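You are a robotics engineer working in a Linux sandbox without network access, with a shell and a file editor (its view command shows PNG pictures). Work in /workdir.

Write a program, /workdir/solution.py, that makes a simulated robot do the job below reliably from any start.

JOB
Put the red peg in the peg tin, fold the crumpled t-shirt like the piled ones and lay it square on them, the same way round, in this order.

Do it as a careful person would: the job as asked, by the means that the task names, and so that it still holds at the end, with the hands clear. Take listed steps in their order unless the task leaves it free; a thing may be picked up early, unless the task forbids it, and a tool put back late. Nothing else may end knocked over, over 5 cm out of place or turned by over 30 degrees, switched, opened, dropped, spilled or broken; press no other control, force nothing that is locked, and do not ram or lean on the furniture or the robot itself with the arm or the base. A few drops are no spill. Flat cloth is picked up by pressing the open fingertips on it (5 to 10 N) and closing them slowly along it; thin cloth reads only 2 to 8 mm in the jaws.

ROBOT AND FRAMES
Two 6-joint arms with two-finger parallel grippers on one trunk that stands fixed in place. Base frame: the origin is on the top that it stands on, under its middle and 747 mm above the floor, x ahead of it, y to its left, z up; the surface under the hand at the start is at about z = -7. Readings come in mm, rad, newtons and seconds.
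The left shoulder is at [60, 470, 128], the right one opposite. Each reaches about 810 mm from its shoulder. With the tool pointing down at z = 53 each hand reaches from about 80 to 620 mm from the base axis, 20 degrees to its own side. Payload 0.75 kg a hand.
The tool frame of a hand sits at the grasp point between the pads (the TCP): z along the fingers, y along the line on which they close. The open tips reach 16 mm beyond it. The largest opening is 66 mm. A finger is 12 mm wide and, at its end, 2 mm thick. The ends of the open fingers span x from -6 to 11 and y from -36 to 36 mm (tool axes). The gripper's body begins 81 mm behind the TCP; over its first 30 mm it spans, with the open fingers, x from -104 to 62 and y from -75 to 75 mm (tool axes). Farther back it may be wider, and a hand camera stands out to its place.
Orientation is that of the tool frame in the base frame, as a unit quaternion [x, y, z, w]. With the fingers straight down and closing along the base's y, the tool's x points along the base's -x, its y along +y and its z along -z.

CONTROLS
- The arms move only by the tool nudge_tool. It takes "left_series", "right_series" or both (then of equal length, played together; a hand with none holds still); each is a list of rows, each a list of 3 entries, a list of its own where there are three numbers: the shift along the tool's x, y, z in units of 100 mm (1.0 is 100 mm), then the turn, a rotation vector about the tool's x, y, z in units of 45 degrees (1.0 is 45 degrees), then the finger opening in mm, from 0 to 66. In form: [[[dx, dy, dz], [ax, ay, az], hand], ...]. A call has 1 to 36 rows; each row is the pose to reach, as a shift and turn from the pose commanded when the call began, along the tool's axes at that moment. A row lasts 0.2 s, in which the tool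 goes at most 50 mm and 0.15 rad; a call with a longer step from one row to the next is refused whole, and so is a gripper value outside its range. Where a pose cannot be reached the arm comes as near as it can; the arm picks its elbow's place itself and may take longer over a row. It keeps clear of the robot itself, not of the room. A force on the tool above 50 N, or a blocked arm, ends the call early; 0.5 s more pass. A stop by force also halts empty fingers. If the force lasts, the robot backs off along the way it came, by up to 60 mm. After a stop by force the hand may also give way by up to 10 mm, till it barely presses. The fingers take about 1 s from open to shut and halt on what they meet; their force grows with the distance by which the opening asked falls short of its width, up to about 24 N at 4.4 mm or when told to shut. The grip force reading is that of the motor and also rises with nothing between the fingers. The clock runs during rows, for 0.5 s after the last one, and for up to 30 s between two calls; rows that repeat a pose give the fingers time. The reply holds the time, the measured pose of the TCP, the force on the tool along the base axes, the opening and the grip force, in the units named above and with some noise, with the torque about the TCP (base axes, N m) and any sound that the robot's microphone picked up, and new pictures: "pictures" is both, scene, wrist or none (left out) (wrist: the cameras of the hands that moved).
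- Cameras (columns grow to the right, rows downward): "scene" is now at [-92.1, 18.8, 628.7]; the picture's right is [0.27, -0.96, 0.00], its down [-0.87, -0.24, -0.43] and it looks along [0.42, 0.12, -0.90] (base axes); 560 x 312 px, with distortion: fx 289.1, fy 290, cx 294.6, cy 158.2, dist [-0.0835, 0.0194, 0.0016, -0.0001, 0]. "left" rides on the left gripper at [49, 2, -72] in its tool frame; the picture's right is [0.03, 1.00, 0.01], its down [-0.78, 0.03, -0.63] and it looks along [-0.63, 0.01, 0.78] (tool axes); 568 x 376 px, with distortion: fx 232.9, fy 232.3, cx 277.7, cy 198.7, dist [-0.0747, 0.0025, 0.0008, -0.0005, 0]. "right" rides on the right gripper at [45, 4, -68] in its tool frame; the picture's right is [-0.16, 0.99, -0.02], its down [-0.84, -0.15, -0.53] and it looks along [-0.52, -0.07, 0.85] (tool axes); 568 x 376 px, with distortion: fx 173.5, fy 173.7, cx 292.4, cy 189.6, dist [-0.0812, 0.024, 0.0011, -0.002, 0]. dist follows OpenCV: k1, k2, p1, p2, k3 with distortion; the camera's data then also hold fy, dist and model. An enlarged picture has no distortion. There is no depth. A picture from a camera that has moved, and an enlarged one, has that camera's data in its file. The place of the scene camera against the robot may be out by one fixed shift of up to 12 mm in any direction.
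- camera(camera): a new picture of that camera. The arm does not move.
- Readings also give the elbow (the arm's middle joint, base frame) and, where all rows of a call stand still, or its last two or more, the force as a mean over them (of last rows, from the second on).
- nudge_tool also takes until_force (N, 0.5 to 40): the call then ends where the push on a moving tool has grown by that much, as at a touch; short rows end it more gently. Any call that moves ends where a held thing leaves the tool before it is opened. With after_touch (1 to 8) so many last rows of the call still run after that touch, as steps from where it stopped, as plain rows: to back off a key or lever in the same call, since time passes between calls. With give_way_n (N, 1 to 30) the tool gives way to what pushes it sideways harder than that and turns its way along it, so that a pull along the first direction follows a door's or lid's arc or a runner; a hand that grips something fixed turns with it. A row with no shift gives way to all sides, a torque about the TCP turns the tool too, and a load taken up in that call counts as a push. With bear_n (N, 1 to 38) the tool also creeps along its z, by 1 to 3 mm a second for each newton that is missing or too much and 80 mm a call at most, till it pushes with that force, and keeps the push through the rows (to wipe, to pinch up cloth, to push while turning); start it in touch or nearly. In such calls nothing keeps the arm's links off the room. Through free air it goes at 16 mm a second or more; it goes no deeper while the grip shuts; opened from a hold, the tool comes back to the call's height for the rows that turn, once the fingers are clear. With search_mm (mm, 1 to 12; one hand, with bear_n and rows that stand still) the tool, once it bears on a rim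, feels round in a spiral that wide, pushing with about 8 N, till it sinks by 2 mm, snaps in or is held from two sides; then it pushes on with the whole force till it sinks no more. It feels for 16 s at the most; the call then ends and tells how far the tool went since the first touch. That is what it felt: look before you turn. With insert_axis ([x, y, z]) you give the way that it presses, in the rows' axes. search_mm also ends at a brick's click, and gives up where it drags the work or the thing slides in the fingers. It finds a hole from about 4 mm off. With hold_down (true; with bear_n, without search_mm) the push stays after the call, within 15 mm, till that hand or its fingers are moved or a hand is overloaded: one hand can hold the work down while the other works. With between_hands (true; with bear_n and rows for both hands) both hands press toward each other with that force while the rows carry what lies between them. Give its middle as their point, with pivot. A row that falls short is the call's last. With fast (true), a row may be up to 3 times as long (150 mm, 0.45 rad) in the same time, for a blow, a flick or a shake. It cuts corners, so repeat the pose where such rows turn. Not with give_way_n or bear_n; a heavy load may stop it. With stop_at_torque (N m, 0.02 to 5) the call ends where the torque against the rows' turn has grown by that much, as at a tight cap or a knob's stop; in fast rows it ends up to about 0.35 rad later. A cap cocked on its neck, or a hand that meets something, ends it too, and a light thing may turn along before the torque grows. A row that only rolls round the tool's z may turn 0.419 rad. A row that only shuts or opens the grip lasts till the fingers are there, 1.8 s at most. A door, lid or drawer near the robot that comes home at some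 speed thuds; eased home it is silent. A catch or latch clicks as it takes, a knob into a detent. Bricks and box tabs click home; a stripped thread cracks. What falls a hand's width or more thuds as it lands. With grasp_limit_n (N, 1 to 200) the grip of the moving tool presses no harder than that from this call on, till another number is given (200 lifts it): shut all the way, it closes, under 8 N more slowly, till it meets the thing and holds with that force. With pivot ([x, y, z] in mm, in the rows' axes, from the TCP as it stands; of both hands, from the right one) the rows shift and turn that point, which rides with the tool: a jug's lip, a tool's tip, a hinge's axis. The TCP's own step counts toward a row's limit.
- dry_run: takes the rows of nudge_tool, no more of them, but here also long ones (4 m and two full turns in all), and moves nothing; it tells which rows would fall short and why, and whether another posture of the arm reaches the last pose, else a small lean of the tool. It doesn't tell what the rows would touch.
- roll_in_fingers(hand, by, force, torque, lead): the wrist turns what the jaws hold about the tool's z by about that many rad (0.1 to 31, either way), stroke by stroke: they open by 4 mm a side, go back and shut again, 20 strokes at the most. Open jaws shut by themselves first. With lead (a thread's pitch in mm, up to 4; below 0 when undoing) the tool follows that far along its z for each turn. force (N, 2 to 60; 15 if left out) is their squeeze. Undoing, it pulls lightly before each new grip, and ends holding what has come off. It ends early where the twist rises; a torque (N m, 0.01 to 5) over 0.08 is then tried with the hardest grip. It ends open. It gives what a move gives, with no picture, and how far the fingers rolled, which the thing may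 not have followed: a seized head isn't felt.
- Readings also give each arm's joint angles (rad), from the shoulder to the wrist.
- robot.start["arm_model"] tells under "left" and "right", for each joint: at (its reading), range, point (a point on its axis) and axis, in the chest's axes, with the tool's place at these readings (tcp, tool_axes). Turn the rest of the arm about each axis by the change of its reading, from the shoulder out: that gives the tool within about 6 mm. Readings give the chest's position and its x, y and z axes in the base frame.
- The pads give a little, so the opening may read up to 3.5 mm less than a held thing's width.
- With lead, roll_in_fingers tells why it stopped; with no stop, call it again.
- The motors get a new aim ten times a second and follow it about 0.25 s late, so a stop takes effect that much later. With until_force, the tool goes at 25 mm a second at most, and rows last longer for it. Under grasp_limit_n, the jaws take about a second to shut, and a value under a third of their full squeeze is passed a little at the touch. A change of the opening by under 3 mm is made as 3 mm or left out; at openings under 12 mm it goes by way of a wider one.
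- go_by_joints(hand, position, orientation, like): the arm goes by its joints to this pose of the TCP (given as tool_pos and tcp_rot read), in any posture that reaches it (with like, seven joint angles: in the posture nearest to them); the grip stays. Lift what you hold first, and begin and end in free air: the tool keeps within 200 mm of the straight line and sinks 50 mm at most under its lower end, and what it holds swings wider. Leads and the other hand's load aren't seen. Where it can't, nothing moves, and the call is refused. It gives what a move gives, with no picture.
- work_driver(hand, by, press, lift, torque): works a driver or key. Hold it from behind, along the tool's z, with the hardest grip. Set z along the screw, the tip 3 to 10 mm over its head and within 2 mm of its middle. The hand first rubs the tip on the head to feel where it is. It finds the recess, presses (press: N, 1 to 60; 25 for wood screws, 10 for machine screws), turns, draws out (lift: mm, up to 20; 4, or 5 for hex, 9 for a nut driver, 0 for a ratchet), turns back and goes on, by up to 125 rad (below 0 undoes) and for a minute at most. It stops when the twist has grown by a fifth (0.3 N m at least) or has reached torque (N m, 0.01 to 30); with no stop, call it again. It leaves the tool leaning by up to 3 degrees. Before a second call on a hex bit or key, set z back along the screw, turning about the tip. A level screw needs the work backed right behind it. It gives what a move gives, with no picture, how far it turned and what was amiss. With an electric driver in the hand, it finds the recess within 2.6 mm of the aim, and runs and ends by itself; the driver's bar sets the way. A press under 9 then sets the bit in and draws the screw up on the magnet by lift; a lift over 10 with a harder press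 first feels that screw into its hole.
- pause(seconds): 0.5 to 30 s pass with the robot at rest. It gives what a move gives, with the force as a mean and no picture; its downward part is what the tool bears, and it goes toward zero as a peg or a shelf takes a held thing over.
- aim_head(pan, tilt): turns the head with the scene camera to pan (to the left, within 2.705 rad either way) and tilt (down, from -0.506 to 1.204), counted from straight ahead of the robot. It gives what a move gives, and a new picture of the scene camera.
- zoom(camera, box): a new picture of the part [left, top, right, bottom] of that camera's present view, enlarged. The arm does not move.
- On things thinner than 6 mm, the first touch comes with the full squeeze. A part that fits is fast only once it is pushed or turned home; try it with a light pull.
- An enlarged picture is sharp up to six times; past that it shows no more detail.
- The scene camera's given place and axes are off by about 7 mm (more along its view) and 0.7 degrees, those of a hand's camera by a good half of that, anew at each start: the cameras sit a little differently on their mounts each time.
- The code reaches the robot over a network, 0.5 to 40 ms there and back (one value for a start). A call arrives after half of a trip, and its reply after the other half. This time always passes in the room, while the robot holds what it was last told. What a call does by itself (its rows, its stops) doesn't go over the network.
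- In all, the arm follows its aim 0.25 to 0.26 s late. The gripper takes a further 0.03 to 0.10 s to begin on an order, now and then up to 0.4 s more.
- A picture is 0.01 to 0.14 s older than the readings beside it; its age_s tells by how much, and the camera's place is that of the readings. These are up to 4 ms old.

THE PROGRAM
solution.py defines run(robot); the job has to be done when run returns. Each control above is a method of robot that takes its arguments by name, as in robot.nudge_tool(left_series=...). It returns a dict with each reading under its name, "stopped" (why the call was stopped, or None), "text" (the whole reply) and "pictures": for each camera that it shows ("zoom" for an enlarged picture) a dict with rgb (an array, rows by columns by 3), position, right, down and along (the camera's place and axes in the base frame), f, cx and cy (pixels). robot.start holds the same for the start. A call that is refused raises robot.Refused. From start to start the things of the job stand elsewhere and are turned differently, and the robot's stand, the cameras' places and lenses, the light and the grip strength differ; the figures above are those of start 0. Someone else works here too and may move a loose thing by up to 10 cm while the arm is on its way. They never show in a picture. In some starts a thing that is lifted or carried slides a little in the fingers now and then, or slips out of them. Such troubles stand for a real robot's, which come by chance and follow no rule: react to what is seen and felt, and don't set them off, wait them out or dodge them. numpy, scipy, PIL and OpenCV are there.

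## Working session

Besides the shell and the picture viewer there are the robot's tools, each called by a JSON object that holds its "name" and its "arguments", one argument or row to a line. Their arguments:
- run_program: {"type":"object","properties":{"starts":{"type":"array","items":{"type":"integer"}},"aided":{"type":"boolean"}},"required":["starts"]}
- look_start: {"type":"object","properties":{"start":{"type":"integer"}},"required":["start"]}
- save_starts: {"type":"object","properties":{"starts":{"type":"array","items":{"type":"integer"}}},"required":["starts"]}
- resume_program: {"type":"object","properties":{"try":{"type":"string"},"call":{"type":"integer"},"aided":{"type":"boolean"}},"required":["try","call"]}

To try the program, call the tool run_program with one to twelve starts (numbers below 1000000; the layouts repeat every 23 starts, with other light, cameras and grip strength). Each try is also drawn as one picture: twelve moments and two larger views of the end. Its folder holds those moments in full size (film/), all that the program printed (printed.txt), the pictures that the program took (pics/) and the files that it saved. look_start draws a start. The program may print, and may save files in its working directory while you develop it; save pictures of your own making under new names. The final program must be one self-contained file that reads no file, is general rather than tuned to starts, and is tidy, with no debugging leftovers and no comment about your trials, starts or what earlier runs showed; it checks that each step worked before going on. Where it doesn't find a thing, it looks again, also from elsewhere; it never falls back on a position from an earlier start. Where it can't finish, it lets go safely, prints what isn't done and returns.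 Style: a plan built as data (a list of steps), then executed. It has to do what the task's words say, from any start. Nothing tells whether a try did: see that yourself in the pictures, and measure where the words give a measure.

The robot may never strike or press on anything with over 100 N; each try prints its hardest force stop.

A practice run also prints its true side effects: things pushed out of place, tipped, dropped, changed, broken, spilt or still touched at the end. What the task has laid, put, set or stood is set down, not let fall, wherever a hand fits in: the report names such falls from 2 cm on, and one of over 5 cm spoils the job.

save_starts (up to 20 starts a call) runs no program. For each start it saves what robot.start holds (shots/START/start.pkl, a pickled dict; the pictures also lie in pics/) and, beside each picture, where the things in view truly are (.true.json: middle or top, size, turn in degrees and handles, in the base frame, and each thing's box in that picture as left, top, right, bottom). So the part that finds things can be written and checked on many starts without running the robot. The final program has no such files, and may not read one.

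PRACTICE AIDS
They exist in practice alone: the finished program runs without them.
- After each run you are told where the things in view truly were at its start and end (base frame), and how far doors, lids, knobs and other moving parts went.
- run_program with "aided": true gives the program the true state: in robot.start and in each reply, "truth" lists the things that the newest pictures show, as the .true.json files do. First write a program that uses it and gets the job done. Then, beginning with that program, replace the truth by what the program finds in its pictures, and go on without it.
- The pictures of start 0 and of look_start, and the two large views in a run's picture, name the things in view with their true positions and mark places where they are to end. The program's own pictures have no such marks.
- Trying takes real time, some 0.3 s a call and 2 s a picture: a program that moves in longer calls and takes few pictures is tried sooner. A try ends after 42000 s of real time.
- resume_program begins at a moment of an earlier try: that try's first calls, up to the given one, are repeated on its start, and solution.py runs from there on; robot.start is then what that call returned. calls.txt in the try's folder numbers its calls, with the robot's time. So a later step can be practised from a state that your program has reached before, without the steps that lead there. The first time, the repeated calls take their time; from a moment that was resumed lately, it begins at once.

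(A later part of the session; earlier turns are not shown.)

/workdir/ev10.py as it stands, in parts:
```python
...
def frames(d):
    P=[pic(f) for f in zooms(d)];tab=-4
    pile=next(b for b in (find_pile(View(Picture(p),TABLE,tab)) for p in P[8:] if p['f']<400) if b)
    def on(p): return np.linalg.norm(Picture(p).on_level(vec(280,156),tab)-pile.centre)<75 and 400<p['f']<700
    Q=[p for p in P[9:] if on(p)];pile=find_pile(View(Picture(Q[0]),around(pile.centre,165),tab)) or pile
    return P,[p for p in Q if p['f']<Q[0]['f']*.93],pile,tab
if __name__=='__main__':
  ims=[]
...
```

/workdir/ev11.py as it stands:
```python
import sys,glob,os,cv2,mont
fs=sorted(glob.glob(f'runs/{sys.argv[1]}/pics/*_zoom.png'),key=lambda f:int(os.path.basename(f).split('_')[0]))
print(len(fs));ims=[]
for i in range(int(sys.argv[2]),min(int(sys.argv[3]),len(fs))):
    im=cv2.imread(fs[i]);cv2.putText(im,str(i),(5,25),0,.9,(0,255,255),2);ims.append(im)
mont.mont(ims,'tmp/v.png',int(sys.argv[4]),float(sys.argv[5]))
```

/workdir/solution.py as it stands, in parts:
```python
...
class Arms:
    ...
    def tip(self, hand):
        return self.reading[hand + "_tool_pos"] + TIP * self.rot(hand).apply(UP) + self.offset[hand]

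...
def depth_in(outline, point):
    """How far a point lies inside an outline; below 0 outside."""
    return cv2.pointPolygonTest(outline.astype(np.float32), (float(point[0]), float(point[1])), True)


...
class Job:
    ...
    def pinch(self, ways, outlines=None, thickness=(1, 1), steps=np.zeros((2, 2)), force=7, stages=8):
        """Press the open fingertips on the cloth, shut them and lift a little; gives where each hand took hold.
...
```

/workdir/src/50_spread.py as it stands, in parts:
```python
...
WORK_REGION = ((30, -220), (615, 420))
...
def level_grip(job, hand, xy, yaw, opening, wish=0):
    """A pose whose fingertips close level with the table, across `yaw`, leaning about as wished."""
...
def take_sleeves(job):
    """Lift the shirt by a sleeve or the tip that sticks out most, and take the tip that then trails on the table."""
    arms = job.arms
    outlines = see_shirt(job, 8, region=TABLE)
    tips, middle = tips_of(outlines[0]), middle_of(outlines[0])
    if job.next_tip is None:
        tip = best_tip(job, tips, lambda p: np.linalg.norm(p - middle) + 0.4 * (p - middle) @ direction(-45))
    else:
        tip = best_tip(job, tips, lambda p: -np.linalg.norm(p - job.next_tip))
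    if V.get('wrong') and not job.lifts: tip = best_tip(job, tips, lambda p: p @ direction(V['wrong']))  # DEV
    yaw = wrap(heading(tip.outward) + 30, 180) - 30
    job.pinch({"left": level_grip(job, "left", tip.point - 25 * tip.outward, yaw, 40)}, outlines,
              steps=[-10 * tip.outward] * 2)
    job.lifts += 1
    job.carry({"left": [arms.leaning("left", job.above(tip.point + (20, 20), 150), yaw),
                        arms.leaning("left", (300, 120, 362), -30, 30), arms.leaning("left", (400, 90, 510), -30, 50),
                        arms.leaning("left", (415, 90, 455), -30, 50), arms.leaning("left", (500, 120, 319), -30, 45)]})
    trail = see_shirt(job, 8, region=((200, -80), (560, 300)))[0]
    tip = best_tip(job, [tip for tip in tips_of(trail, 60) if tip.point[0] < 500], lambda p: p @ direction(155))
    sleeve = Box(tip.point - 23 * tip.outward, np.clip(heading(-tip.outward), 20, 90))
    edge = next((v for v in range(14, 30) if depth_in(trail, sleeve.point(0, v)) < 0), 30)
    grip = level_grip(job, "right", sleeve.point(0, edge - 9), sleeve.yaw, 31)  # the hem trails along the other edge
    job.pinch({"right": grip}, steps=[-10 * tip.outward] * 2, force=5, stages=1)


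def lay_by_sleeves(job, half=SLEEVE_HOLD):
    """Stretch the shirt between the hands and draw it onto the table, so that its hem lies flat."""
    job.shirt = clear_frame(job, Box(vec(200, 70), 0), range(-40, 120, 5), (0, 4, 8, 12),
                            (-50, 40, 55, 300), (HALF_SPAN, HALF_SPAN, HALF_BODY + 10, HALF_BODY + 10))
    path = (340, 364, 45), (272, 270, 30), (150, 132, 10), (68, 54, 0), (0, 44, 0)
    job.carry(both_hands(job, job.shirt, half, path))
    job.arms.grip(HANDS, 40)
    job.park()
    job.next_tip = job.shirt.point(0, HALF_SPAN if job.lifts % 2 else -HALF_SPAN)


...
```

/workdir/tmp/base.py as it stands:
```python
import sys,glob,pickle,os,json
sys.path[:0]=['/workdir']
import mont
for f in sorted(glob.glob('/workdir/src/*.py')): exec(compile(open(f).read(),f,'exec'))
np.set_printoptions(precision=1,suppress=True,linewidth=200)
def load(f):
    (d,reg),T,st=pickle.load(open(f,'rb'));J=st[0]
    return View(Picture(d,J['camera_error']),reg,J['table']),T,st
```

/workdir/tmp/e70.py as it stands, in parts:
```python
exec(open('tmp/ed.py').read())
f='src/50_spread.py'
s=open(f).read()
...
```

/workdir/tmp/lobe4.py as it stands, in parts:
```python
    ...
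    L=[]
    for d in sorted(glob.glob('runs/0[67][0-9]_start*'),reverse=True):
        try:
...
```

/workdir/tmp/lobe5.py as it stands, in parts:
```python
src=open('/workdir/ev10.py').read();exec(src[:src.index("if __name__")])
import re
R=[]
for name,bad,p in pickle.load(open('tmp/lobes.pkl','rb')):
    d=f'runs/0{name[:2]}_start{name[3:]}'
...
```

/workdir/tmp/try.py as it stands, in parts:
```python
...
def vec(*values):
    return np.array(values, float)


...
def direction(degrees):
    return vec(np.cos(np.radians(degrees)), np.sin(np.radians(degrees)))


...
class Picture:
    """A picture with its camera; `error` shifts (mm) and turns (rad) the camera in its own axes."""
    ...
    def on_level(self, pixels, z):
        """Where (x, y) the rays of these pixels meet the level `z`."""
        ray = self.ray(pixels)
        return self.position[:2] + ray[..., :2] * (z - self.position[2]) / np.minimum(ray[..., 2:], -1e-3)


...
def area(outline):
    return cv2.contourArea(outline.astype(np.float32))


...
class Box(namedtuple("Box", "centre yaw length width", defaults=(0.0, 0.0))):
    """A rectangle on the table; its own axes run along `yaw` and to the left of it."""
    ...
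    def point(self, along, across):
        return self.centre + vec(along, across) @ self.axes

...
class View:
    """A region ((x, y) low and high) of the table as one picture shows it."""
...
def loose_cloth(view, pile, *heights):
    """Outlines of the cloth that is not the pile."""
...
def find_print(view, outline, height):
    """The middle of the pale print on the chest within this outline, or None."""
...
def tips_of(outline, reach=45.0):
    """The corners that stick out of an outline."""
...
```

View /workdir/runs/070_start628/film.png

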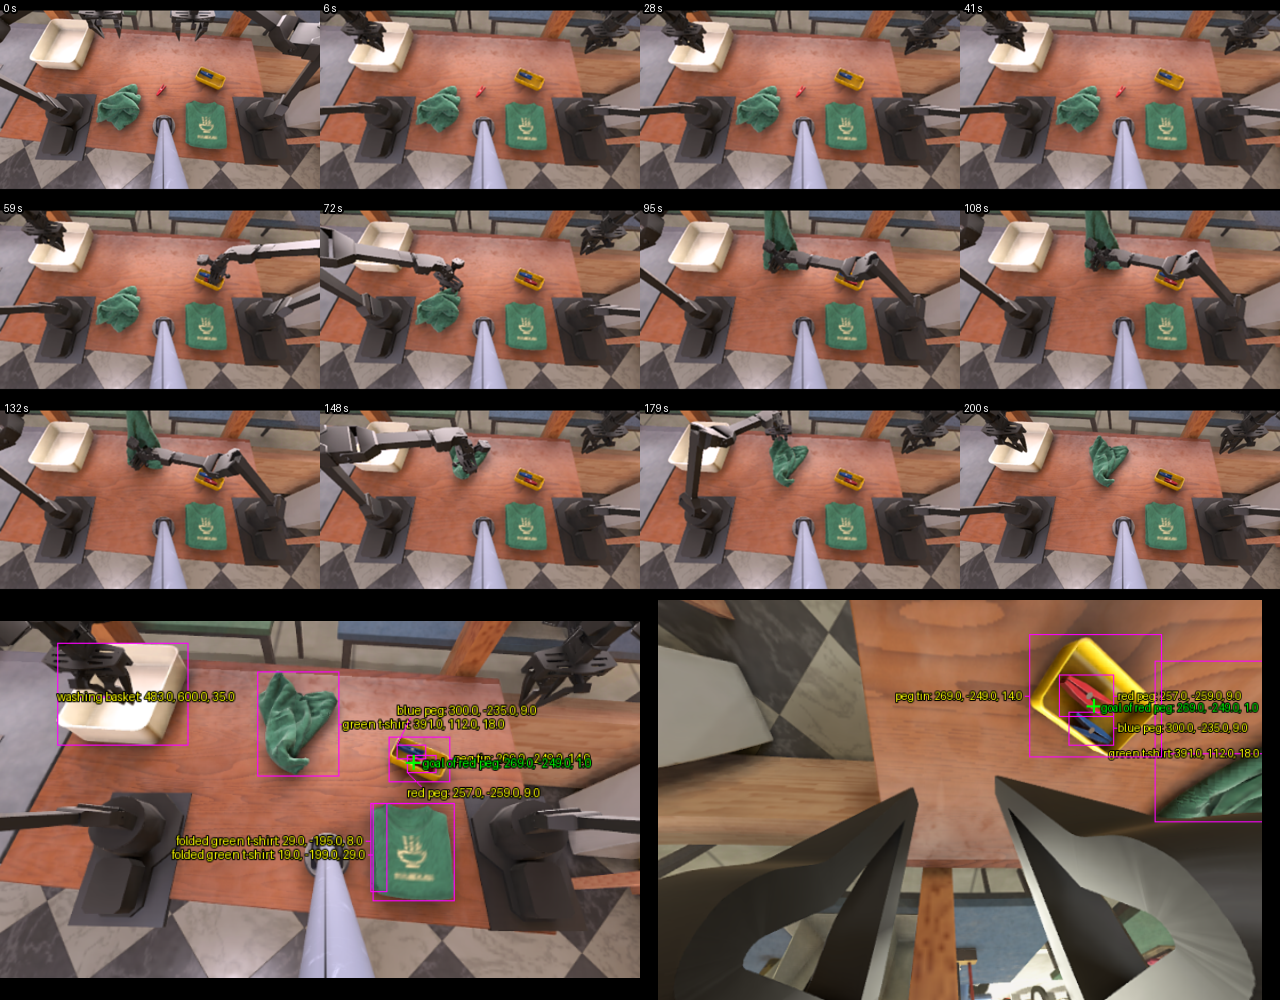

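```bash
cd /workdir && cat > tmp/lobe6.py <<'EOF'
src=open('/workdir/ev10.py').read();exec(src[:src.index("if __name__")])
R=[]
for name,bad,p in pickle.load(open('tmp/lobes.pkl','rb')):
    v=View(Picture(p),((200,-80),(560,300)),-4);o=loose_cloth(v,Box(vec(30,-220),0,228,188),8)[0]
    t=max([t for t in tips_of(o,60) if t.point[0]<500],key=lambda t:t.point@direction(155))
    R.append((round(t.point[1]),round(t.point[0]),name,bad or name in('70_552','70_628')))
R.sort();print([r[:3] for r in R if r[3]])
for lo,hi in((0,110),(110,130),(130,145),(145,160),(160,180),(180,300)):
    print(lo,hi,{k:(sum(lo<=r[0]<hi and r[2][:2] in g for r in R),sum(lo<=r[0]<hi and r[2][:2] in g and r[3] for r in R)) for k,g in(('old','60 61 62 63 64 65 66 67'),('shift9','68 69'),('anchored','70'))})
EOF
python3 tmp/lobe6.py
```

```text
[(98, 316, '69_624'), (100, 311, '61_555'), (100, 323, '63_579'), (104, 330, '66_607'), (114, 320, '60_544'), (187, 382, '70_552'), (206, 363, '70_628')]
0 110 {'old': (21, 3), 'shift9': (5, 1), 'anchored': (1, 0)}
110 130 {'old': (14, 1), 'shift9': (7, 0), 'anchored': (3, 0)}
130 145 {'old': (8, 0), 'shift9': (4, 0), 'anchored': (0, 0)}
145 160 {'old': (8, 0), 'shift9': (4, 0), 'anchored': (2, 0)}
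160 180 {'old': (14, 0), 'shift9': (1, 0), 'anchored': (0, 0)}
180 300 {'old': (17, 0), 'shift9': (3, 0), 'anchored': (6, 2)}
```

```bash
cd /workdir && cat > tmp/e71.py <<'EOF'
f='src/50_spread.py'
s=open(f).read()
a=s.index('    edge = next((v for v in range(14, 30)')
b=s.index('\n\ndef lay_by_sleeves')
s=s[:a]+'''    place, opening = sleeve.centre, 38
    if tip.point[1] < arms.tip("left")[1] + 20:  # the hem trails close on its right: keep to its left edge
        edge = next((v for v in range(14, 30) if depth_in(trail, sleeve.point(0, v)) < 0), 30)
        place, opening = sleeve.point(0, edge - 10), 31
    job.pinch({"right": level_grip(job, "right", place, sleeve.yaw, opening)},
              steps=[-10 * tip.outward] * 2, force=5, stages=1)
'''+s[b:]
open(f,'w').write(s)
EOF
python3 tmp/e71.py && python3 fin.py && python3 -m py_compile solution.py && cp solution.py tmp/final_071.py && cp -r src tmp/src_071 && diff tmp/final_069.py solution.py; grep -n "#" solution.py | grep -v "# ------" | sed 's/^\([0-9]*\):.*#/\1 #/' ; grep -n "open(\|pickle\|truth\|print(" solution.py
```

```text
1329 lines
926,930c926,934
<     tips = tips_of(see_shirt(job, 8, region=((200, -80), (560, 300)))[0], 60)
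<     tip = best_tip(job, [tip for tip in tips if tip.point[0] < 500], lambda p: p @ direction(155))
<     yaw = np.clip(heading(-tip.outward), 20, 90)
<     place = tip.point - 23 * tip.outward + 9 * direction(yaw + 90)  # clear of the hem, which trails to its right
<     job.pinch({"right": level_grip(job, "right", place, yaw, 31)}, steps=[-10 * tip.outward] * 2, force=5, stages=1)
---
>     trail = see_shirt(job, 8, region=((200, -80), (560, 300)))[0]
>     tip = best_tip(job, [tip for tip in tips_of(trail, 60) if tip.point[0] < 500], lambda p: p @ direction(155))
>     sleeve = Box(tip.point - 23 * tip.outward, np.clip(heading(-tip.outward), 20, 90))
>     place, opening = sleeve.centre, 38
>     if tip.point[1] < arms.tip("left")[1] + 20:  # the hem trails close on its right: keep to its left edge
>         edge = next((v for v in range(14, 30) if depth_in(trail, sleeve.point(0, v)) < 0), 30)
>         place, opening = sleeve.point(0, edge - 10), 31
>     job.pinch({"right": level_grip(job, "right", place, sleeve.yaw, opening)},
>               steps=[-10 * tip.outward] * 2, force=5, stages=1)
18 # from the TCP to the fingertips
19 # largest opening
21 # mm that a hand hangs below its aim, for each mm from the shoulder
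22 # at this distance from the shoulder the arm gives 1 mm to a newton
23 # Balls (x, y, z, radius) that enclose a hand, from its fingertips in tool axes, and the trunk with its head.
348 # mm to a cell of the view from above
350 # the robot's own feet end and begin this far from its middle
545 # pan and tilt that show the whole table
553 # where a load is drawn onto the table when it has to be set down
554 # the square round a shoulder that a hand has to keep out of
567 # near where to lift the shirt if it has to be spread anew
568 # how often the shirt has been lifted by a tip
569 # where the fingers have gone in vain since they last took hold
570 # where (along, across) each hand holds the crease
850 # of the spread shirt
851 # half the distance between hands that hold the shirt taut
930 # the hem trails close on its right: keep to its left edge
1042 # how far pinched cloth stands out of the jaws before it hangs
1045 # how far the collar stands beyond the shoulders
1047 # from errors of the edges to changes of the aims
1048 # aims within which the trailing side lands on the pile
1050 # keeps the bodies of the hands apart
1158 # a hand that had to try again has more cloth beyond its fingers
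1204 # up to the forearm
1241 # away from the trunk before the hand turns
1281 # After trouble a step is taken again from `again_from`, up to `tries` times and until `patience` seconds have passed.
1316 # also a refused call, or a picture that makes no sense
477:def find_print(view, outline, height):
869:    return outlines, find_print(view, outlines[0], height + 4)
1196:    return outlines, find_print(view, outlines[0], PILE_HEIGHT + 26)
1317:            print(f"{step.do.__name__}: {trouble}")
1329:        print("Not done:", part)
```

{"name": "run_program", "arguments": {
  "starts": [630,631,632,633,634,635,636,637,638,639,640,647]
}}

```text
start 630: the program ran to its end; ended at 1324 s after 641 calls; force stops 0; side effects: none; picture: runs/071_start630/film.png
truly, at the start (base frame, mm): red peg middle [252.0, 42.0, 6.0], turned -20.0 degrees; peg tin top [318.0, -135.0, 3.0], turned -61.0 degrees; green t-shirt middle [198.0, 171.0, 24.0], its own corners (two of the hem, then the upper outer ends) [[216.0, 168.0, 0.0], [170.0, 217.0, 0.0], [141.0, 247.0, 4.0], [279.0, 114.0, -1.0]], the middle of its top edge [171.0, 283.0, 0.0], 24% lying open; blue peg middle [322.0, -102.0, 10.0], turned -61.0 degrees; peg tin middle [318.0, -135.0, 16.0], turned -61.0 degrees; folded green t-shirt middle [57.0, -188.0, 30.0], turned -90.0 degrees; folded green t-shirt middle [67.0, -184.0, 9.0], turned -92.0 degrees; washing basket middle [497.0, 622.0, 32.0], turned 2.0 degrees
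truly, at the end (base frame, mm): red peg middle [314.0, -163.0, 10.0], turned 129.0 degrees; peg tin top [309.0, -143.0, 3.0], turned -51.0 degrees; green t-shirt middle [51.0, -185.0, 55.0], its own corners (two of the hem, then the upper outer ends) [[113.0, -167.0, 48.0], [133.0, -222.0, 42.0], [78.0, -158.0, 41.0], [96.0, -177.0, 44.0]], the middle of its top edge [164.0, -192.0, 42.0], 30% lying open; washing basket middle [497.0, 622.0, 32.0], turned 2.0 degrees; peg tin middle [309.0, -143.0, 16.0], turned -51.0 degrees; blue peg middle [310.0, -107.0, 10.0], turned -49.0 degrees; folded green t-shirt middle [57.0, -188.0, 30.0], turned -90.0 degrees; folded green t-shirt middle [67.0, -184.0, 9.0], turned -92.0 degrees
check_packet: the shirt's rear edge is 23 mm off the pile's
lay_by_sleeves: the left hand has no hold
check_packet: the shirt's front edge is 41 mm off the pile's

start 631: the program ran to its end; ended at 295 s after 157 calls; force stops 0; side effects: none; picture: runs/071_start631/film.png
truly, at the start (base frame, mm): red peg middle [281.0, -25.0, 6.0], turned 29.0 degrees; peg tin top [361.0, -244.0, 3.0], turned -70.0 degrees; green t-shirt middle [112.0, 202.0, 24.0], its own corners (two of the hem, then the upper outer ends) [[126.0, 190.0, 0.0], [116.0, 256.0, 0.0], [109.0, 297.0, 4.0], [147.0, 110.0, -1.0]], the middle of its top edge [154.0, 310.0, 0.0], 23% lying open; blue peg middle [371.0, -212.0, 10.0], turned -70.0 degrees; peg tin middle [361.0, -244.0, 16.0], turned -70.0 degrees; folded green t-shirt middle [51.0, -199.0, 30.0], turned -93.0 degrees; folded green t-shirt middle [61.0, -197.0, 9.0], turned -95.0 degrees
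truly, at the end (base frame, mm): red peg middle [363.0, -256.0, 10.0], turned -73.0 degrees; peg tin top [366.0, -243.0, 3.0], turned -70.0 degrees; green t-shirt middle [50.0, -194.0, 52.0], its own corners (two of the hem, then the upper outer ends) [[153.0, -179.0, 42.0], [135.0, -204.0, 42.0], [59.0, -141.0, 41.0], [69.0, -231.0, 51.0]], the middle of its top edge [159.0, -212.0, 48.0], 28% lying open; washing basket middle [460.0, 520.0, 33.0], turned -22.0 degrees; peg tin middle [366.0, -243.0, 16.0], turned -70.0 degrees; blue peg middle [382.0, -206.0, 10.0], turned -72.0 degrees; folded green t-shirt middle [51.0, -199.0, 30.0], turned -93.0 degrees; folded green t-shirt middle [61.0, -197.0, 9.0], turned -95.0 degrees

start 632: the program ran to its end; ended at 345 s after 185 calls; force stops 0; side effects: none; picture: runs/071_start632/film.png
truly, at the start (base frame, mm): red peg middle [401.0, 53.0, 4.0], turned -153.0 degrees; peg tin top [301.0, -204.0, 1.0], turned -103.0 degrees; green t-shirt middle [113.0, 150.0, 22.0], its own corners (two of the hem, then the upper outer ends) [[131.0, 145.0, -2.0], [90.0, 198.0, -2.0], [64.0, 231.0, 2.0], [188.0, 85.0, -3.0]], the middle of its top edge [97.0, 264.0, -2.0], 24% lying open; blue peg middle [325.0, -184.0, 8.0], turned -103.0 degrees; peg tin middle [301.0, -204.0, 14.0], turned -103.0 degrees; folded green t-shirt middle [54.0, -195.0, 28.0], turned -96.0 degrees; folded green t-shirt middle [64.0, -195.0, 7.0], turned -98.0 degrees
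truly, at the end (base frame, mm): red peg middle [299.0, -221.0, 8.0], turned -100.0 degrees; peg tin top [302.0, -201.0, 1.0], turned -103.0 degrees; green t-shirt middle [50.0, -187.0, 49.0], its own corners (two of the hem, then the upper outer ends) [[150.0, -173.0, 43.0], [140.0, -229.0, 40.0], [76.0, -158.0, 39.0], [49.0, -224.0, 47.0]], the middle of its top edge [146.0, -200.0, 53.0], 29% lying open; washing basket middle [470.0, 549.0, 30.0], turned 23.0 degrees; peg tin middle [302.0, -201.0, 14.0], turned -103.0 degrees; blue peg middle [328.0, -182.0, 8.0], turned -100.0 degrees; folded green t-shirt middle [54.0, -195.0, 28.0], turned -96.0 degrees; folded green t-shirt middle [64.0, -195.0, 7.0], turned -98.0 degrees

start 633: the program ran to its end; ended at 301 s after 158 calls; force stops 0; side effects: none; picture: runs/071_start633/film.png
truly, at the start (base frame, mm): red peg middle [110.0, 3.0, 6.0], turned 65.0 degrees; peg tin top [325.0, -128.0, 3.0], turned -77.0 degrees; green t-shirt middle [135.0, 174.0, 24.0], its own corners (two of the hem, then the upper outer ends) [[151.0, 166.0, 0.0], [125.0, 227.0, 0.0], [108.0, 266.0, 4.0], [191.0, 93.0, 0.0]], the middle of its top edge [149.0, 289.0, 0.0], 24% lying open; blue peg middle [339.0, -97.0, 10.0], turned -77.0 degrees; peg tin middle [325.0, -128.0, 15.0], turned -77.0 degrees; folded green t-shirt middle [32.0, -235.0, 30.0], turned -97.0 degrees; folded green t-shirt middle [42.0, -234.0, 9.0], turned -100.0 degrees; washing basket middle [495.0, 568.0, 34.0], turned 11.0 degrees
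truly, at the end (base frame, mm): red peg middle [327.0, -144.0, 10.0], turned 105.0 degrees; peg tin top [325.0, -127.0, 3.0], turned -77.0 degrees; green t-shirt middle [14.0, -233.0, 53.0], its own corners (two of the hem, then the upper outer ends) [[95.0, -218.0, 43.0], [87.0, -233.0, 47.0], [66.0, -189.0, 44.0], [19.0, -273.0, 53.0]], the middle of its top edge [130.0, -250.0, 44.0], 28% lying open; washing basket middle [495.0, 568.0, 34.0], turned 11.0 degrees; peg tin middle [325.0, -127.0, 15.0], turned -77.0 degrees; folded green t-shirt middle [32.0, -235.0, 30.0], turned -97.0 degrees; folded green t-shirt middle [42.0, -234.0, 9.0], turned -100.0 degrees; blue peg middle [342.0, -95.0, 10.0], turned -71.0 degrees

start 634: the program ran to its end; ended at 322 s after 177 calls; force stops 0; side effects: none; picture: runs/071_start634/film.png
truly, at the start (base frame, mm): red peg middle [318.0, -11.0, 6.0], turned -63.0 degrees; peg tin top [234.0, -275.0, 3.0], turned -106.0 degrees; green t-shirt middle [171.0, 163.0, 24.0], its own corners (two of the hem, then the upper outer ends) [[190.0, 162.0, 0.0], [142.0, 208.0, 0.0], [111.0, 237.0, 4.0], [254.0, 110.0, -1.0]], the middle of its top edge [140.0, 274.0, 0.0], 24% lying open; blue peg middle [259.0, -255.0, 11.0], turned -106.0 degrees; peg tin middle [234.0, -275.0, 17.0], turned -106.0 degrees; washing basket middle [459.0, 440.0, 32.0], turned -22.0 degrees; folded green t-shirt middle [-18.0, -229.0, 29.0], turned -91.0 degrees; folded green t-shirt middle [-5.0, -222.0, 8.0], turned -93.0 degrees
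truly, at the end (base frame, mm): red peg middle [225.0, -286.0, 11.0], turned -108.0 degrees; peg tin top [233.0, -276.0, 3.0], turned -106.0 degrees; green t-shirt middle [-35.0, -228.0, 52.0], its own corners (two of the hem, then the upper outer ends) [[63.0, -183.0, 45.0], [36.0, -233.0, 41.0], [-10.0, -184.0, 41.0], [-28.0, -257.0, 55.0]], the middle of its top edge [74.0, -238.0, 44.0], 28% lying open; washing basket middle [459.0, 440.0, 32.0], turned -22.0 degrees; peg tin middle [233.0, -276.0, 17.0], turned -106.0 degrees; blue peg middle [265.0, -258.0, 11.0], turned -108.0 degrees; folded green t-shirt middle [-18.0, -229.0, 29.0], turned -91.0 degrees; folded green t-shirt middle [-5.0, -222.0, 8.0], turned -93.0 degrees
take_hem: the fingers cannot get at the shirt where it lies

start 635: the program ran to its end; ended at 289 s after 156 calls; force stops 0; side effects: none; picture: runs/071_start635/film.png
truly, at the start (base frame, mm): red peg middle [355.0, -21.0, 3.0], turned -76.0 degrees; peg tin top [333.0, -197.0, 0.0], turned -96.0 degrees; green t-shirt middle [205.0, 146.0, 21.0], its own corners (two of the hem, then the upper outer ends) [[220.0, 135.0, -3.0], [204.0, 199.0, -3.0], [193.0, 240.0, 1.0], [248.0, 57.0, -4.0]], the middle of its top edge [237.0, 256.0, -3.0], 24% lying open; blue peg middle [353.0, -174.0, 8.0], turned -96.0 degrees; peg tin middle [333.0, -197.0, 14.0], turned -96.0 degrees; folded green t-shirt middle [94.0, -218.0, 27.0], turned -92.0 degrees; folded green t-shirt middle [104.0, -218.0, 5.0], turned -95.0 degrees
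truly, at the end (base frame, mm): red peg middle [320.0, -210.0, 8.0], turned -103.0 degrees; peg tin top [328.0, -201.0, 0.0], turned -100.0 degrees; green t-shirt middle [86.0, -222.0, 48.0], its own corners (two of the hem, then the upper outer ends) [[194.0, -180.0, 39.0], [152.0, -198.0, 42.0], [140.0, -178.0, 40.0], [95.0, -262.0, 51.0]], the middle of its top edge [194.0, -220.0, 42.0], 28% lying open; washing basket middle [447.0, 605.0, 33.0], turned 10.0 degrees; peg tin middle [328.0, -201.0, 14.0], turned -100.0 degrees; blue peg middle [356.0, -180.0, 8.0], turned -103.0 degrees; folded green t-shirt middle [94.0, -218.0, 27.0], turned -92.0 degrees; folded green t-shirt middle [104.0, -218.0, 5.0], turned -95.0 degrees

start 636: the program ran to its end; ended at 271 s after 149 calls; force stops 0; side effects: none; picture: runs/071_start636/film.png
truly, at the start (base frame, mm): red peg middle [279.0, 18.0, 7.0], turned 104.0 degrees; peg tin top [349.0, -167.0, 3.0], turned -108.0 degrees; green t-shirt middle [159.0, 192.0, 24.0], its own corners (two of the hem, then the upper outer ends) [[177.0, 184.0, 0.0], [146.0, 243.0, 0.0], [127.0, 281.0, 4.0], [221.0, 114.0, 0.0]], the middle of its top edge [166.0, 306.0, 0.0], 24% lying open; blue peg middle [376.0, -151.0, 11.0], turned -108.0 degrees; peg tin middle [349.0, -167.0, 16.0], turned -108.0 degrees; folded green t-shirt middle [54.0, -225.0, 30.0], turned -89.0 degrees; folded green t-shirt middle [64.0, -222.0, 9.0], turned -92.0 degrees
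truly, at the end (base frame, mm): red peg middle [341.0, -180.0, 11.0], turned 74.0 degrees; peg tin top [349.0, -167.0, 3.0], turned -108.0 degrees; green t-shirt middle [35.0, -226.0, 52.0], its own corners (two of the hem, then the upper outer ends) [[119.0, -196.0, 42.0], [107.0, -228.0, 51.0], [50.0, -198.0, 41.0], [61.0, -260.0, 49.0]], the middle of its top edge [150.0, -244.0, 42.0], 28% lying open; washing basket middle [461.0, 556.0, 37.0], turned -3.0 degrees; peg tin middle [349.0, -167.0, 16.0], turned -108.0 degrees; blue peg middle [378.0, -151.0, 11.0], turned -104.0 degrees; folded green t-shirt middle [54.0, -225.0, 30.0], turned -89.0 degrees; folded green t-shirt middle [64.0, -222.0, 9.0], turned -92.0 degrees

start 637: the program ran to its end; ended at 307 s after 164 calls; force stops 0; side effects: none; picture: runs/071_start637/film.png
truly, at the start (base frame, mm): red peg middle [382.0, 118.0, 7.0], turned -147.0 degrees; peg tin top [323.0, -153.0, 3.0], turned -83.0 degrees; green t-shirt middle [172.0, 190.0, 24.0], its own corners (two of the hem, then the upper outer ends) [[190.0, 184.0, 0.0], [153.0, 240.0, 0.0], [129.0, 275.0, 4.0], [242.0, 120.0, 0.0]], the middle of its top edge [165.0, 305.0, 0.0], 24% lying open; blue peg middle [338.0, -128.0, 11.0], turned -83.0 degrees; peg tin middle [323.0, -153.0, 16.0], turned -83.0 degrees; folded green t-shirt middle [29.0, -180.0, 30.0], turned -97.0 degrees; folded green t-shirt middle [39.0, -180.0, 9.0], turned -100.0 degrees; washing basket middle [478.0, 528.0, 34.0], turned 3.0 degrees
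truly, at the end (base frame, mm): red peg middle [320.0, -179.0, 11.0], turned -86.0 degrees; peg tin top [322.0, -152.0, 3.0], turned -87.0 degrees; green t-shirt middle [28.0, -172.0, 52.0], its own corners (two of the hem, then the upper outer ends) [[102.0, -192.0, 42.0], [131.0, -244.0, 42.0], [66.0, -146.0, 42.0], [13.0, -210.0, 52.0]], the middle of its top edge [126.0, -184.0, 54.0], 27% lying open; washing basket middle [478.0, 528.0, 34.0], turned 3.0 degrees; peg tin middle [322.0, -152.0, 16.0], turned -87.0 degrees; blue peg middle [338.0, -127.0, 11.0], turned -87.0 degrees; folded green t-shirt middle [29.0, -180.0, 30.0], turned -97.0 degrees

start 638: the program ran to its end; ended at 290 s after 156 calls; force stops 0; side effects: none; picture: runs/071_start638/film.png
truly, at the start (base frame, mm): red peg middle [302.0, 114.0, 5.0], turned -155.0 degrees; peg tin top [338.0, -138.0, 1.0], turned -73.0 degrees; green t-shirt middle [176.0, 220.0, 23.0], its own corners (two of the hem, then the upper outer ends) [[191.0, 209.0, -2.0], [174.0, 273.0, -1.0], [162.0, 314.0, 3.0], [220.0, 132.0, -2.0]], the middle of its top edge [206.0, 331.0, -1.0], 24% lying open; blue peg middle [348.0, -107.0, 10.0], turned -73.0 degrees; peg tin middle [338.0, -138.0, 16.0], turned -73.0 degrees; washing basket middle [491.0, 604.0, 33.0], turned -3.0 degrees; folded green t-shirt middle [56.0, -254.0, 28.0], turned -91.0 degrees; folded green t-shirt middle [66.0, -251.0, 7.0], turned -93.0 degrees
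truly, at the end (base frame, mm): red peg middle [341.0, -152.0, 10.0], turned -74.0 degrees; peg tin top [337.0, -138.0, 1.0], turned -72.0 degrees; green t-shirt middle [46.0, -256.0, 52.0], its own corners (two of the hem, then the upper outer ends) [[144.0, -203.0, 42.0], [121.0, -223.0, 40.0], [75.0, -211.0, 40.0], [56.0, -301.0, 54.0]], the middle of its top edge [155.0, -255.0, 52.0], 27% lying open; washing basket middle [491.0, 604.0, 33.0], turned -3.0 degrees; folded green t-shirt middle [56.0, -253.0, 28.0], turned -91.0 degrees; folded green t-shirt middle [66.0, -251.0, 7.0], turned -93.0 degrees; peg tin middle [337.0, -138.0, 16.0], turned -72.0 degrees; blue peg middle [346.0, -107.0, 10.0], turned -72.0 degrees

start 639: the program ran to its end; ended at 291 s after 149 calls; force stops 0; side effects: none; picture: runs/071_start639/film.png
truly, at the start (base frame, mm): red peg middle [118.0, 27.0, -1.0], turned 6.0 degrees; peg tin top [384.0, -84.0, -5.0], turned -76.0 degrees; green t-shirt middle [117.0, 213.0, 16.0], its own corners (two of the hem, then the upper outer ends) [[133.0, 203.0, -8.0], [111.0, 266.0, -8.0], [97.0, 306.0, -4.0], [167.0, 128.0, -9.0]], the middle of its top edge [140.0, 326.0, -8.0], 24% lying open; blue peg middle [396.0, -55.0, 3.0], turned -76.0 degrees; peg tin middle [384.0, -84.0, 9.0], turned -76.0 degrees; washing basket middle [455.0, 585.0, 26.0], turned -23.0 degrees; folded green t-shirt middle [61.0, -244.0, 22.0], turned -88.0 degrees; folded green t-shirt middle [71.0, -240.0, 1.0], turned -91.0 degrees
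truly, at the end (base frame, mm): red peg middle [385.0, -103.0, 3.0], turned 103.0 degrees; peg tin top [385.0, -85.0, -5.0], turned -76.0 degrees; green t-shirt middle [53.0, -244.0, 44.0], its own corners (two of the hem, then the upper outer ends) [[150.0, -196.0, 34.0], [117.0, -203.0, 34.0], [74.0, -217.0, 33.0], [67.0, -274.0, 42.0]], the middle of its top edge [166.0, -245.0, 40.0], 28% lying open; washing basket middle [455.0, 585.0, 26.0], turned -23.0 degrees; folded green t-shirt middle [61.0, -243.0, 22.0], turned -87.0 degrees; folded green t-shirt middle [71.0, -240.0, 1.0], turned -91.0 degrees; peg tin middle [385.0, -85.0, 9.0], turned -76.0 degrees; blue peg middle [399.0, -54.0, 3.0], turned -71.0 degrees

start 640: the program ran to its end; ended at 286 s after 157 calls; force stops 0; side effects: none; picture: runs/071_start640/film.png
truly, at the start (base frame, mm): red peg middle [251.0, -32.0, 2.0], turned 99.0 degrees; peg tin top [304.0, -222.0, -2.0], turned -101.0 degrees; green t-shirt middle [50.0, 159.0, 19.0], its own corners (two of the hem, then the upper outer ends) [[69.0, 156.0, -5.0], [24.0, 206.0, -5.0], [-5.0, 236.0, -1.0], [130.0, 101.0, -6.0]], the middle of its top edge [26.0, 272.0, -5.0], 24% lying open; blue peg middle [328.0, -200.0, 6.0], turned -101.0 degrees; peg tin middle [304.0, -222.0, 12.0], turned -101.0 degrees; folded green t-shirt middle [0.0, -231.0, 25.0], turned -86.0 degrees; folded green t-shirt middle [10.0, -226.0, 4.0], turned -89.0 degrees
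truly, at the end (base frame, mm): red peg middle [299.0, -231.0, 6.0], turned 81.0 degrees; peg tin top [304.0, -222.0, -2.0], turned -101.0 degrees; green t-shirt middle [-11.0, -230.0, 48.0], its own corners (two of the hem, then the upper outer ends) [[88.0, -178.0, 44.0], [62.0, -220.0, 38.0], [28.0, -194.0, 41.0], [-4.0, -267.0, 48.0]], the middle of its top edge [97.0, -208.0, 42.0], 29% lying open; washing basket middle [348.0, 521.0, 29.0], turned -3.0 degrees; peg tin middle [304.0, -222.0, 12.0], turned -101.0 degrees; blue peg middle [331.0, -200.0, 6.0], turned -96.0 degrees; folded green t-shirt middle [10.0, -226.0, 4.0], turned -89.0 degrees

start 647: the program ran to its end; ended at 292 s after 160 calls; force stops 0; side effects: none; picture: runs/071_start647/film.png
truly, at the start (base frame, mm): red peg middle [388.0, 44.0, 0.0], turned -123.0 degrees; peg tin top [232.0, -255.0, -4.0], turned -103.0 degrees; green t-shirt middle [171.0, 202.0, 18.0], its own corners (two of the hem, then the upper outer ends) [[189.0, 197.0, -7.0], [150.0, 251.0, -7.0], [125.0, 285.0, -3.0], [244.0, 135.0, -7.0]], the middle of its top edge [160.0, 316.0, -6.0], 24% lying open; blue peg middle [255.0, -235.0, 5.0], turned -103.0 degrees; peg tin middle [232.0, -255.0, 11.0], turned -103.0 degrees; folded green t-shirt middle [20.0, -204.0, 23.0], turned -93.0 degrees; folded green t-shirt middle [31.0, -200.0, 2.0], turned -96.0 degrees; washing basket middle [457.0, 578.0, 25.0], turned -13.0 degrees
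truly, at the end (base frame, mm): red peg middle [233.0, -264.0, 5.0], turned -99.0 degrees; peg tin top [245.0, -249.0, -4.0], turned -108.0 degrees; green t-shirt middle [4.0, -195.0, 46.0], its own corners (two of the hem, then the upper outer ends) [[96.0, -165.0, 43.0], [98.0, -220.0, 39.0], [81.0, -188.0, 35.0], [-20.0, -222.0, 41.0]], the middle of its top edge [92.0, -193.0, 52.0], 27% lying open; peg tin middle [245.0, -249.0, 11.0], turned -108.0 degrees; blue peg middle [264.0, -236.0, 5.0], turned -103.0 degrees; washing basket middle [457.0, 578.0, 25.0], turned -13.0 degrees; folded green t-shirt middle [20.0, -204.0, 23.0], turned -93.0 degrees; folded green t-shirt middle [31.0, -200.0, 2.0], turned -96.0 degrees
```

```bash
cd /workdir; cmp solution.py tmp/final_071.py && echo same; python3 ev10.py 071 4
```

```text
same
071_start630 front 0 rear 1 right 12 left 10 right edge [8, 8, 8, 8, 11] print [ -9. -14.]
071_start631 front 4 rear 0 right 0 left 7 right edge [-4, -1, -1, -4, -7] print [-5. -2.]
071_start632 front -4 rear 0 right 5 left 13 right edge [-4, -3, -2, 1, 6] print [-15.   9.]
071_start633 front 1 rear 9 right 6 left 6 right edge [4, 6, 7, 4, 3] print [-15. -14.]
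071_start634 front -9 rear 2 right 7 left 6 right edge [4, 7, 5, 4, 5] print [-22. -16.]
071_start635 front 0 rear 3 right 8 left 6 right edge [8, 8, 6, 5, 5] print [-18. -10.]
071_start636 front -13 rear 11 right -1 left 1 right edge [-2, -4, -4, -5, -9] print [-19. -14.]
071_start637 front 1 rear 0 right 3 left 10 right edge [3, 3, -1, 1, -15] print [-15.   5.]
071_start638 front -6 rear 1 right 6 left 6 right edge [-5, -3, 1, 2, 7] print [-17. -15.]
071_start639 front 7 rear 0 right 4 left 9 right edge [1, 4, 3, 3, 2] print [-15. -16.]
071_start640 front -4 rear -2 right 1 left 4 right edge [-1, -3, -2, 0, 1] print [-12.   0.]
071_start647 front -19 rear 0 right -2 left 10 right edge [-9, -13, -12, -5, -12] print [-22.  19.]
```

View /workdir/tmp/v.png

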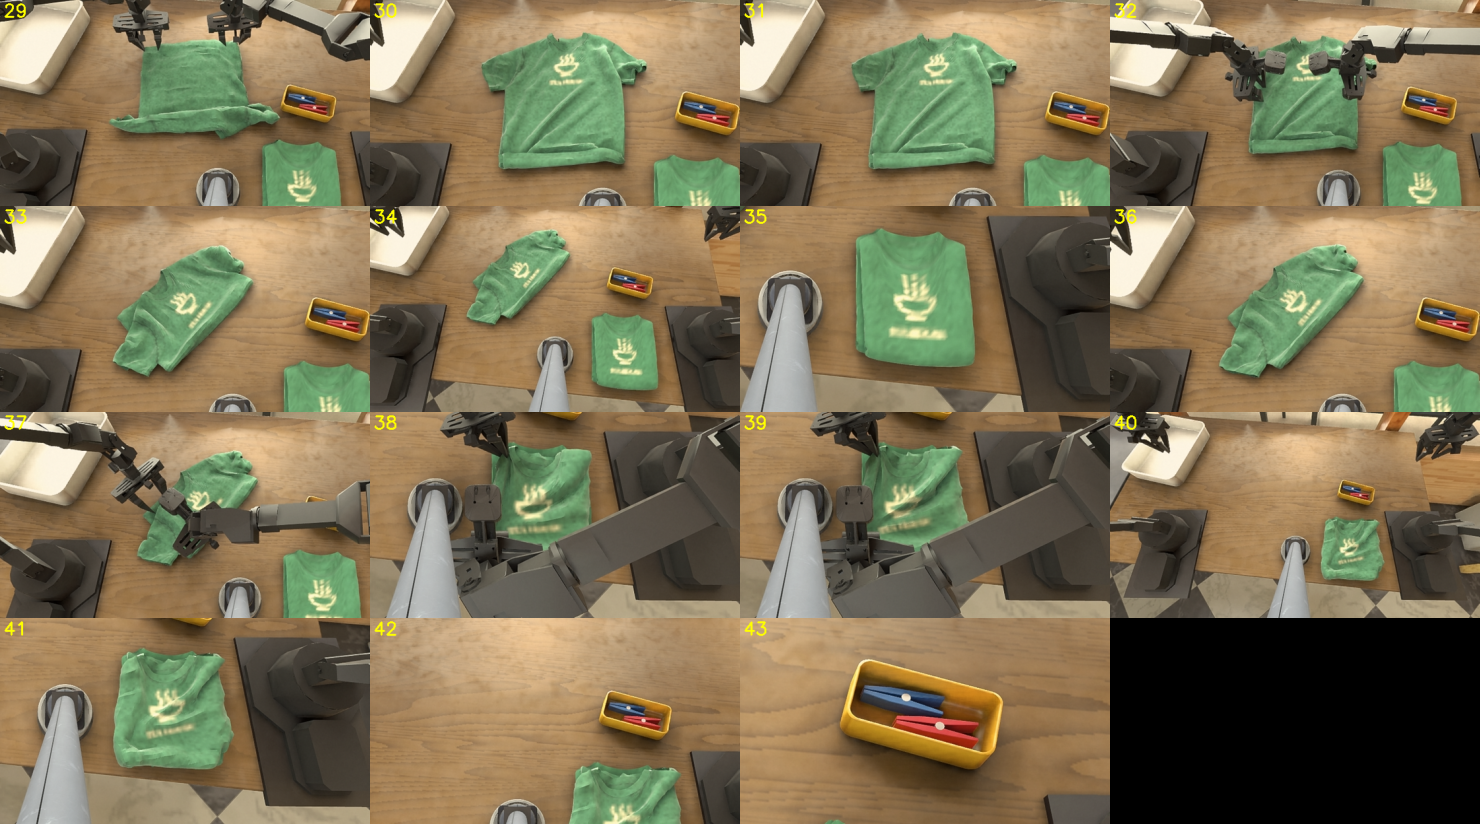

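```bash
cd /workdir; python3 ev11.py 071_start647 29 45 4 0.66; grep -c zoom runs/071_start647/calls.txt; cat ev10.py
```

```text
44
44
exec(open('/workdir/tmp/base.py').read())
def pic(f):
    d=json.load(open(f[:-3]+'json'));d={k:(np.array(v) if isinstance(v,list) else v) for k,v in d.items()};d['rgb']=cv2.imread(f)[:,:,::-1];return d
def zooms(d): return sorted(glob.glob(d+'/pics/*_zoom.png'),key=lambda f:int(os.path.basename(f).split('_')[0]))
def frames(d):
    P=[pic(f) for f in zooms(d)];tab=-4
    pile=next(b for b in (find_pile(View(Picture(p),TABLE,tab)) for p in P[8:] if p['f']<400) if b)
    def on(p): return np.linalg.norm(Picture(p).on_level(vec(280,156),tab)-pile.centre)<75 and 400<p['f']<700
    Q=[p for p in P[9:] if on(p)];pile=find_pile(View(Picture(Q[0]),around(pile.centre,165),tab)) or pile
    return P,[p for p in Q if p['f']<Q[0]['f']*.93],pile,tab
if __name__=='__main__':
  ims=[]
  for d in sorted(glob.glob(f'runs/{sys.argv[1]}*')):
    P,Q,pile,tab=frames(d)
    for p in (eval("Q[%s]"%sys.argv[3]) if len(sys.argv)>3 else Q[-1:]):
        v=View(Picture(p),around(pile.centre,190),tab);o=[o for o in v.footprints(v.cloth(),63) if area(o)>1000];s=Shape(o,pile);c=find_print(v,o[0],67)
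        print(d[5:],'front %d rear %d right %d left %d'%(s.end(1,-94,94,97)-114,-s.end(-1,-94,94,97)-114,s.side('right',-114,114,97)-94,s.side('left',-114,114,97)-98),'right edge',[round(s.side('right',u-10,u+10)-94) for u in (70,35,0,-35,-70)],'print',c is not None and pile.local(c).round())
        uv=np.dstack(np.mgrid[155:-155:-1/1.1,140:-140:-1/1.1]);xy=pile.centre+uv@pile.axes
        im=cv2.remap(p['rgb'][:,:,::-1],v.picture.project(np.dstack([xy,np.full(xy.shape[:2],tab+63)])).astype('float32'),None,cv2.INTER_CUBIC)
        cv2.rectangle(im,(round(46*1.1),round(41*1.1)),(round(234*1.1),round(269*1.1)),(0,255,255));cv2.putText(im,d.split('start')[-1],(3,14),0,.5,(0,255,255));ims.append(im)
  mont.mont(ims,'tmp/v.png',int(sys.argv[2]))
```

View /workdir/tmp/v.png

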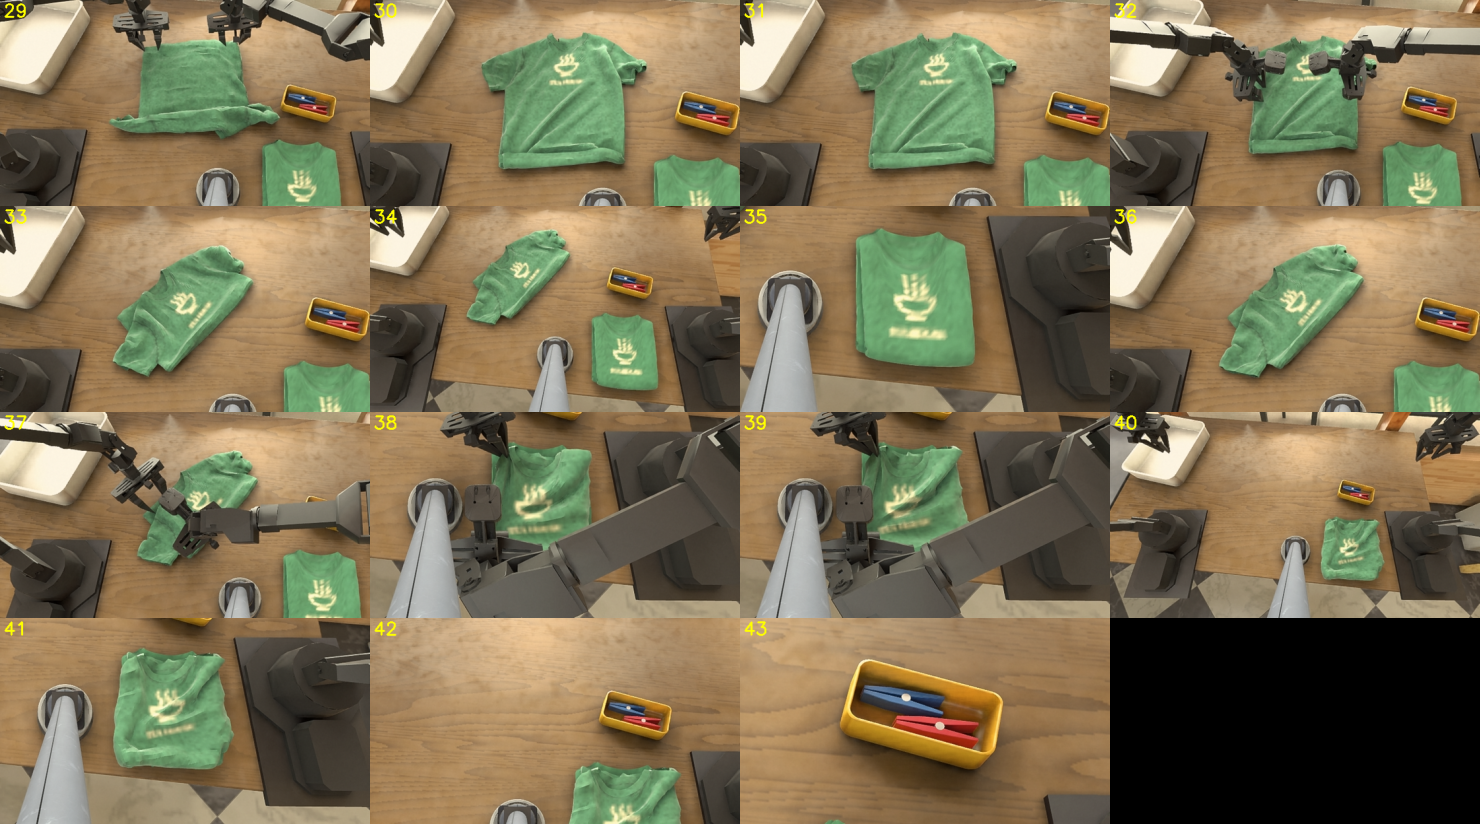

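```bash
cd /workdir && cat > tmp/stages.py <<'EOF'
# for every fold attempt in runs>=060: flat picture, halved picture, final picture
src=open('/workdir/ev10.py').read();exec(src[:src.index("if __name__")])
from multiprocessing import Pool
def one(d):
    try:
        P,Q,pile,tab=frames(d)
    except Exception as e: return []
    out=[];flat=half=None;whole=False
    for p in P[20:]:
        c=Picture(p).on_level(vec(280,156),tab)
        if p['f']<300 and np.linalg.norm(c-(170,0))<110: whole=True;continue
        if any(p is q for q in Q):
            if whole and flat is not None and half is not None: out.append((d[6:8]+'_'+d[-3:]+'abcd'[len(out)],flat,half,p,tuple(pile)));flat=half=None
            whole=False;continue
        whole=False
        if 380<p['f']<520 and np.linalg.norm(c-(300,90))<70:
            v=View(Picture(p),WORK_REGION,tab);o=loose_cloth(v,pile,3)
            if o and find_print(v,o[0],7) is not None:
                if area(o[0])>120000: flat=p
                elif area(o[0])>60000: half=p
    return out
if __name__=='__main__':
    D=[d for d in sorted(glob.glob('runs/0[67][0-9]_start*')) if d[6:8] not in('67','68','70')]
    with Pool(6) as pool: R=sum(pool.map(one,D),[])
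    pickle.dump(R,open('tmp/stages.pkl','wb'));print(len(D),len(R),[r[0] for r in R if r[0][-1]!='a'])
EOF
python3 - <<'EOF'
import json,glob,os
fs=sorted(glob.glob('/workdir/runs/071_start647/pics/*_zoom.json'),key=lambda f:int(os.path.basename(f).split('_')[0]))
print([(i,round(json.load(open(f))['f'])) for i,f in enumerate(fs)][27:])
EOF
time python3 tmp/stages.py
```

```text
[(27, 447), (28, 447), (29, 386), (30, 447), (31, 447), (32, 386), (33, 447), (34, 320), (35, 574), (36, 447), (37, 379), (38, 492), (39, 492), (40, 259), (41, 492), (42, 504), (43, 1131)]
108 76 ['71_630b']
real	1m33.427s
user	2m39.257s
sys	0m18.687s
```

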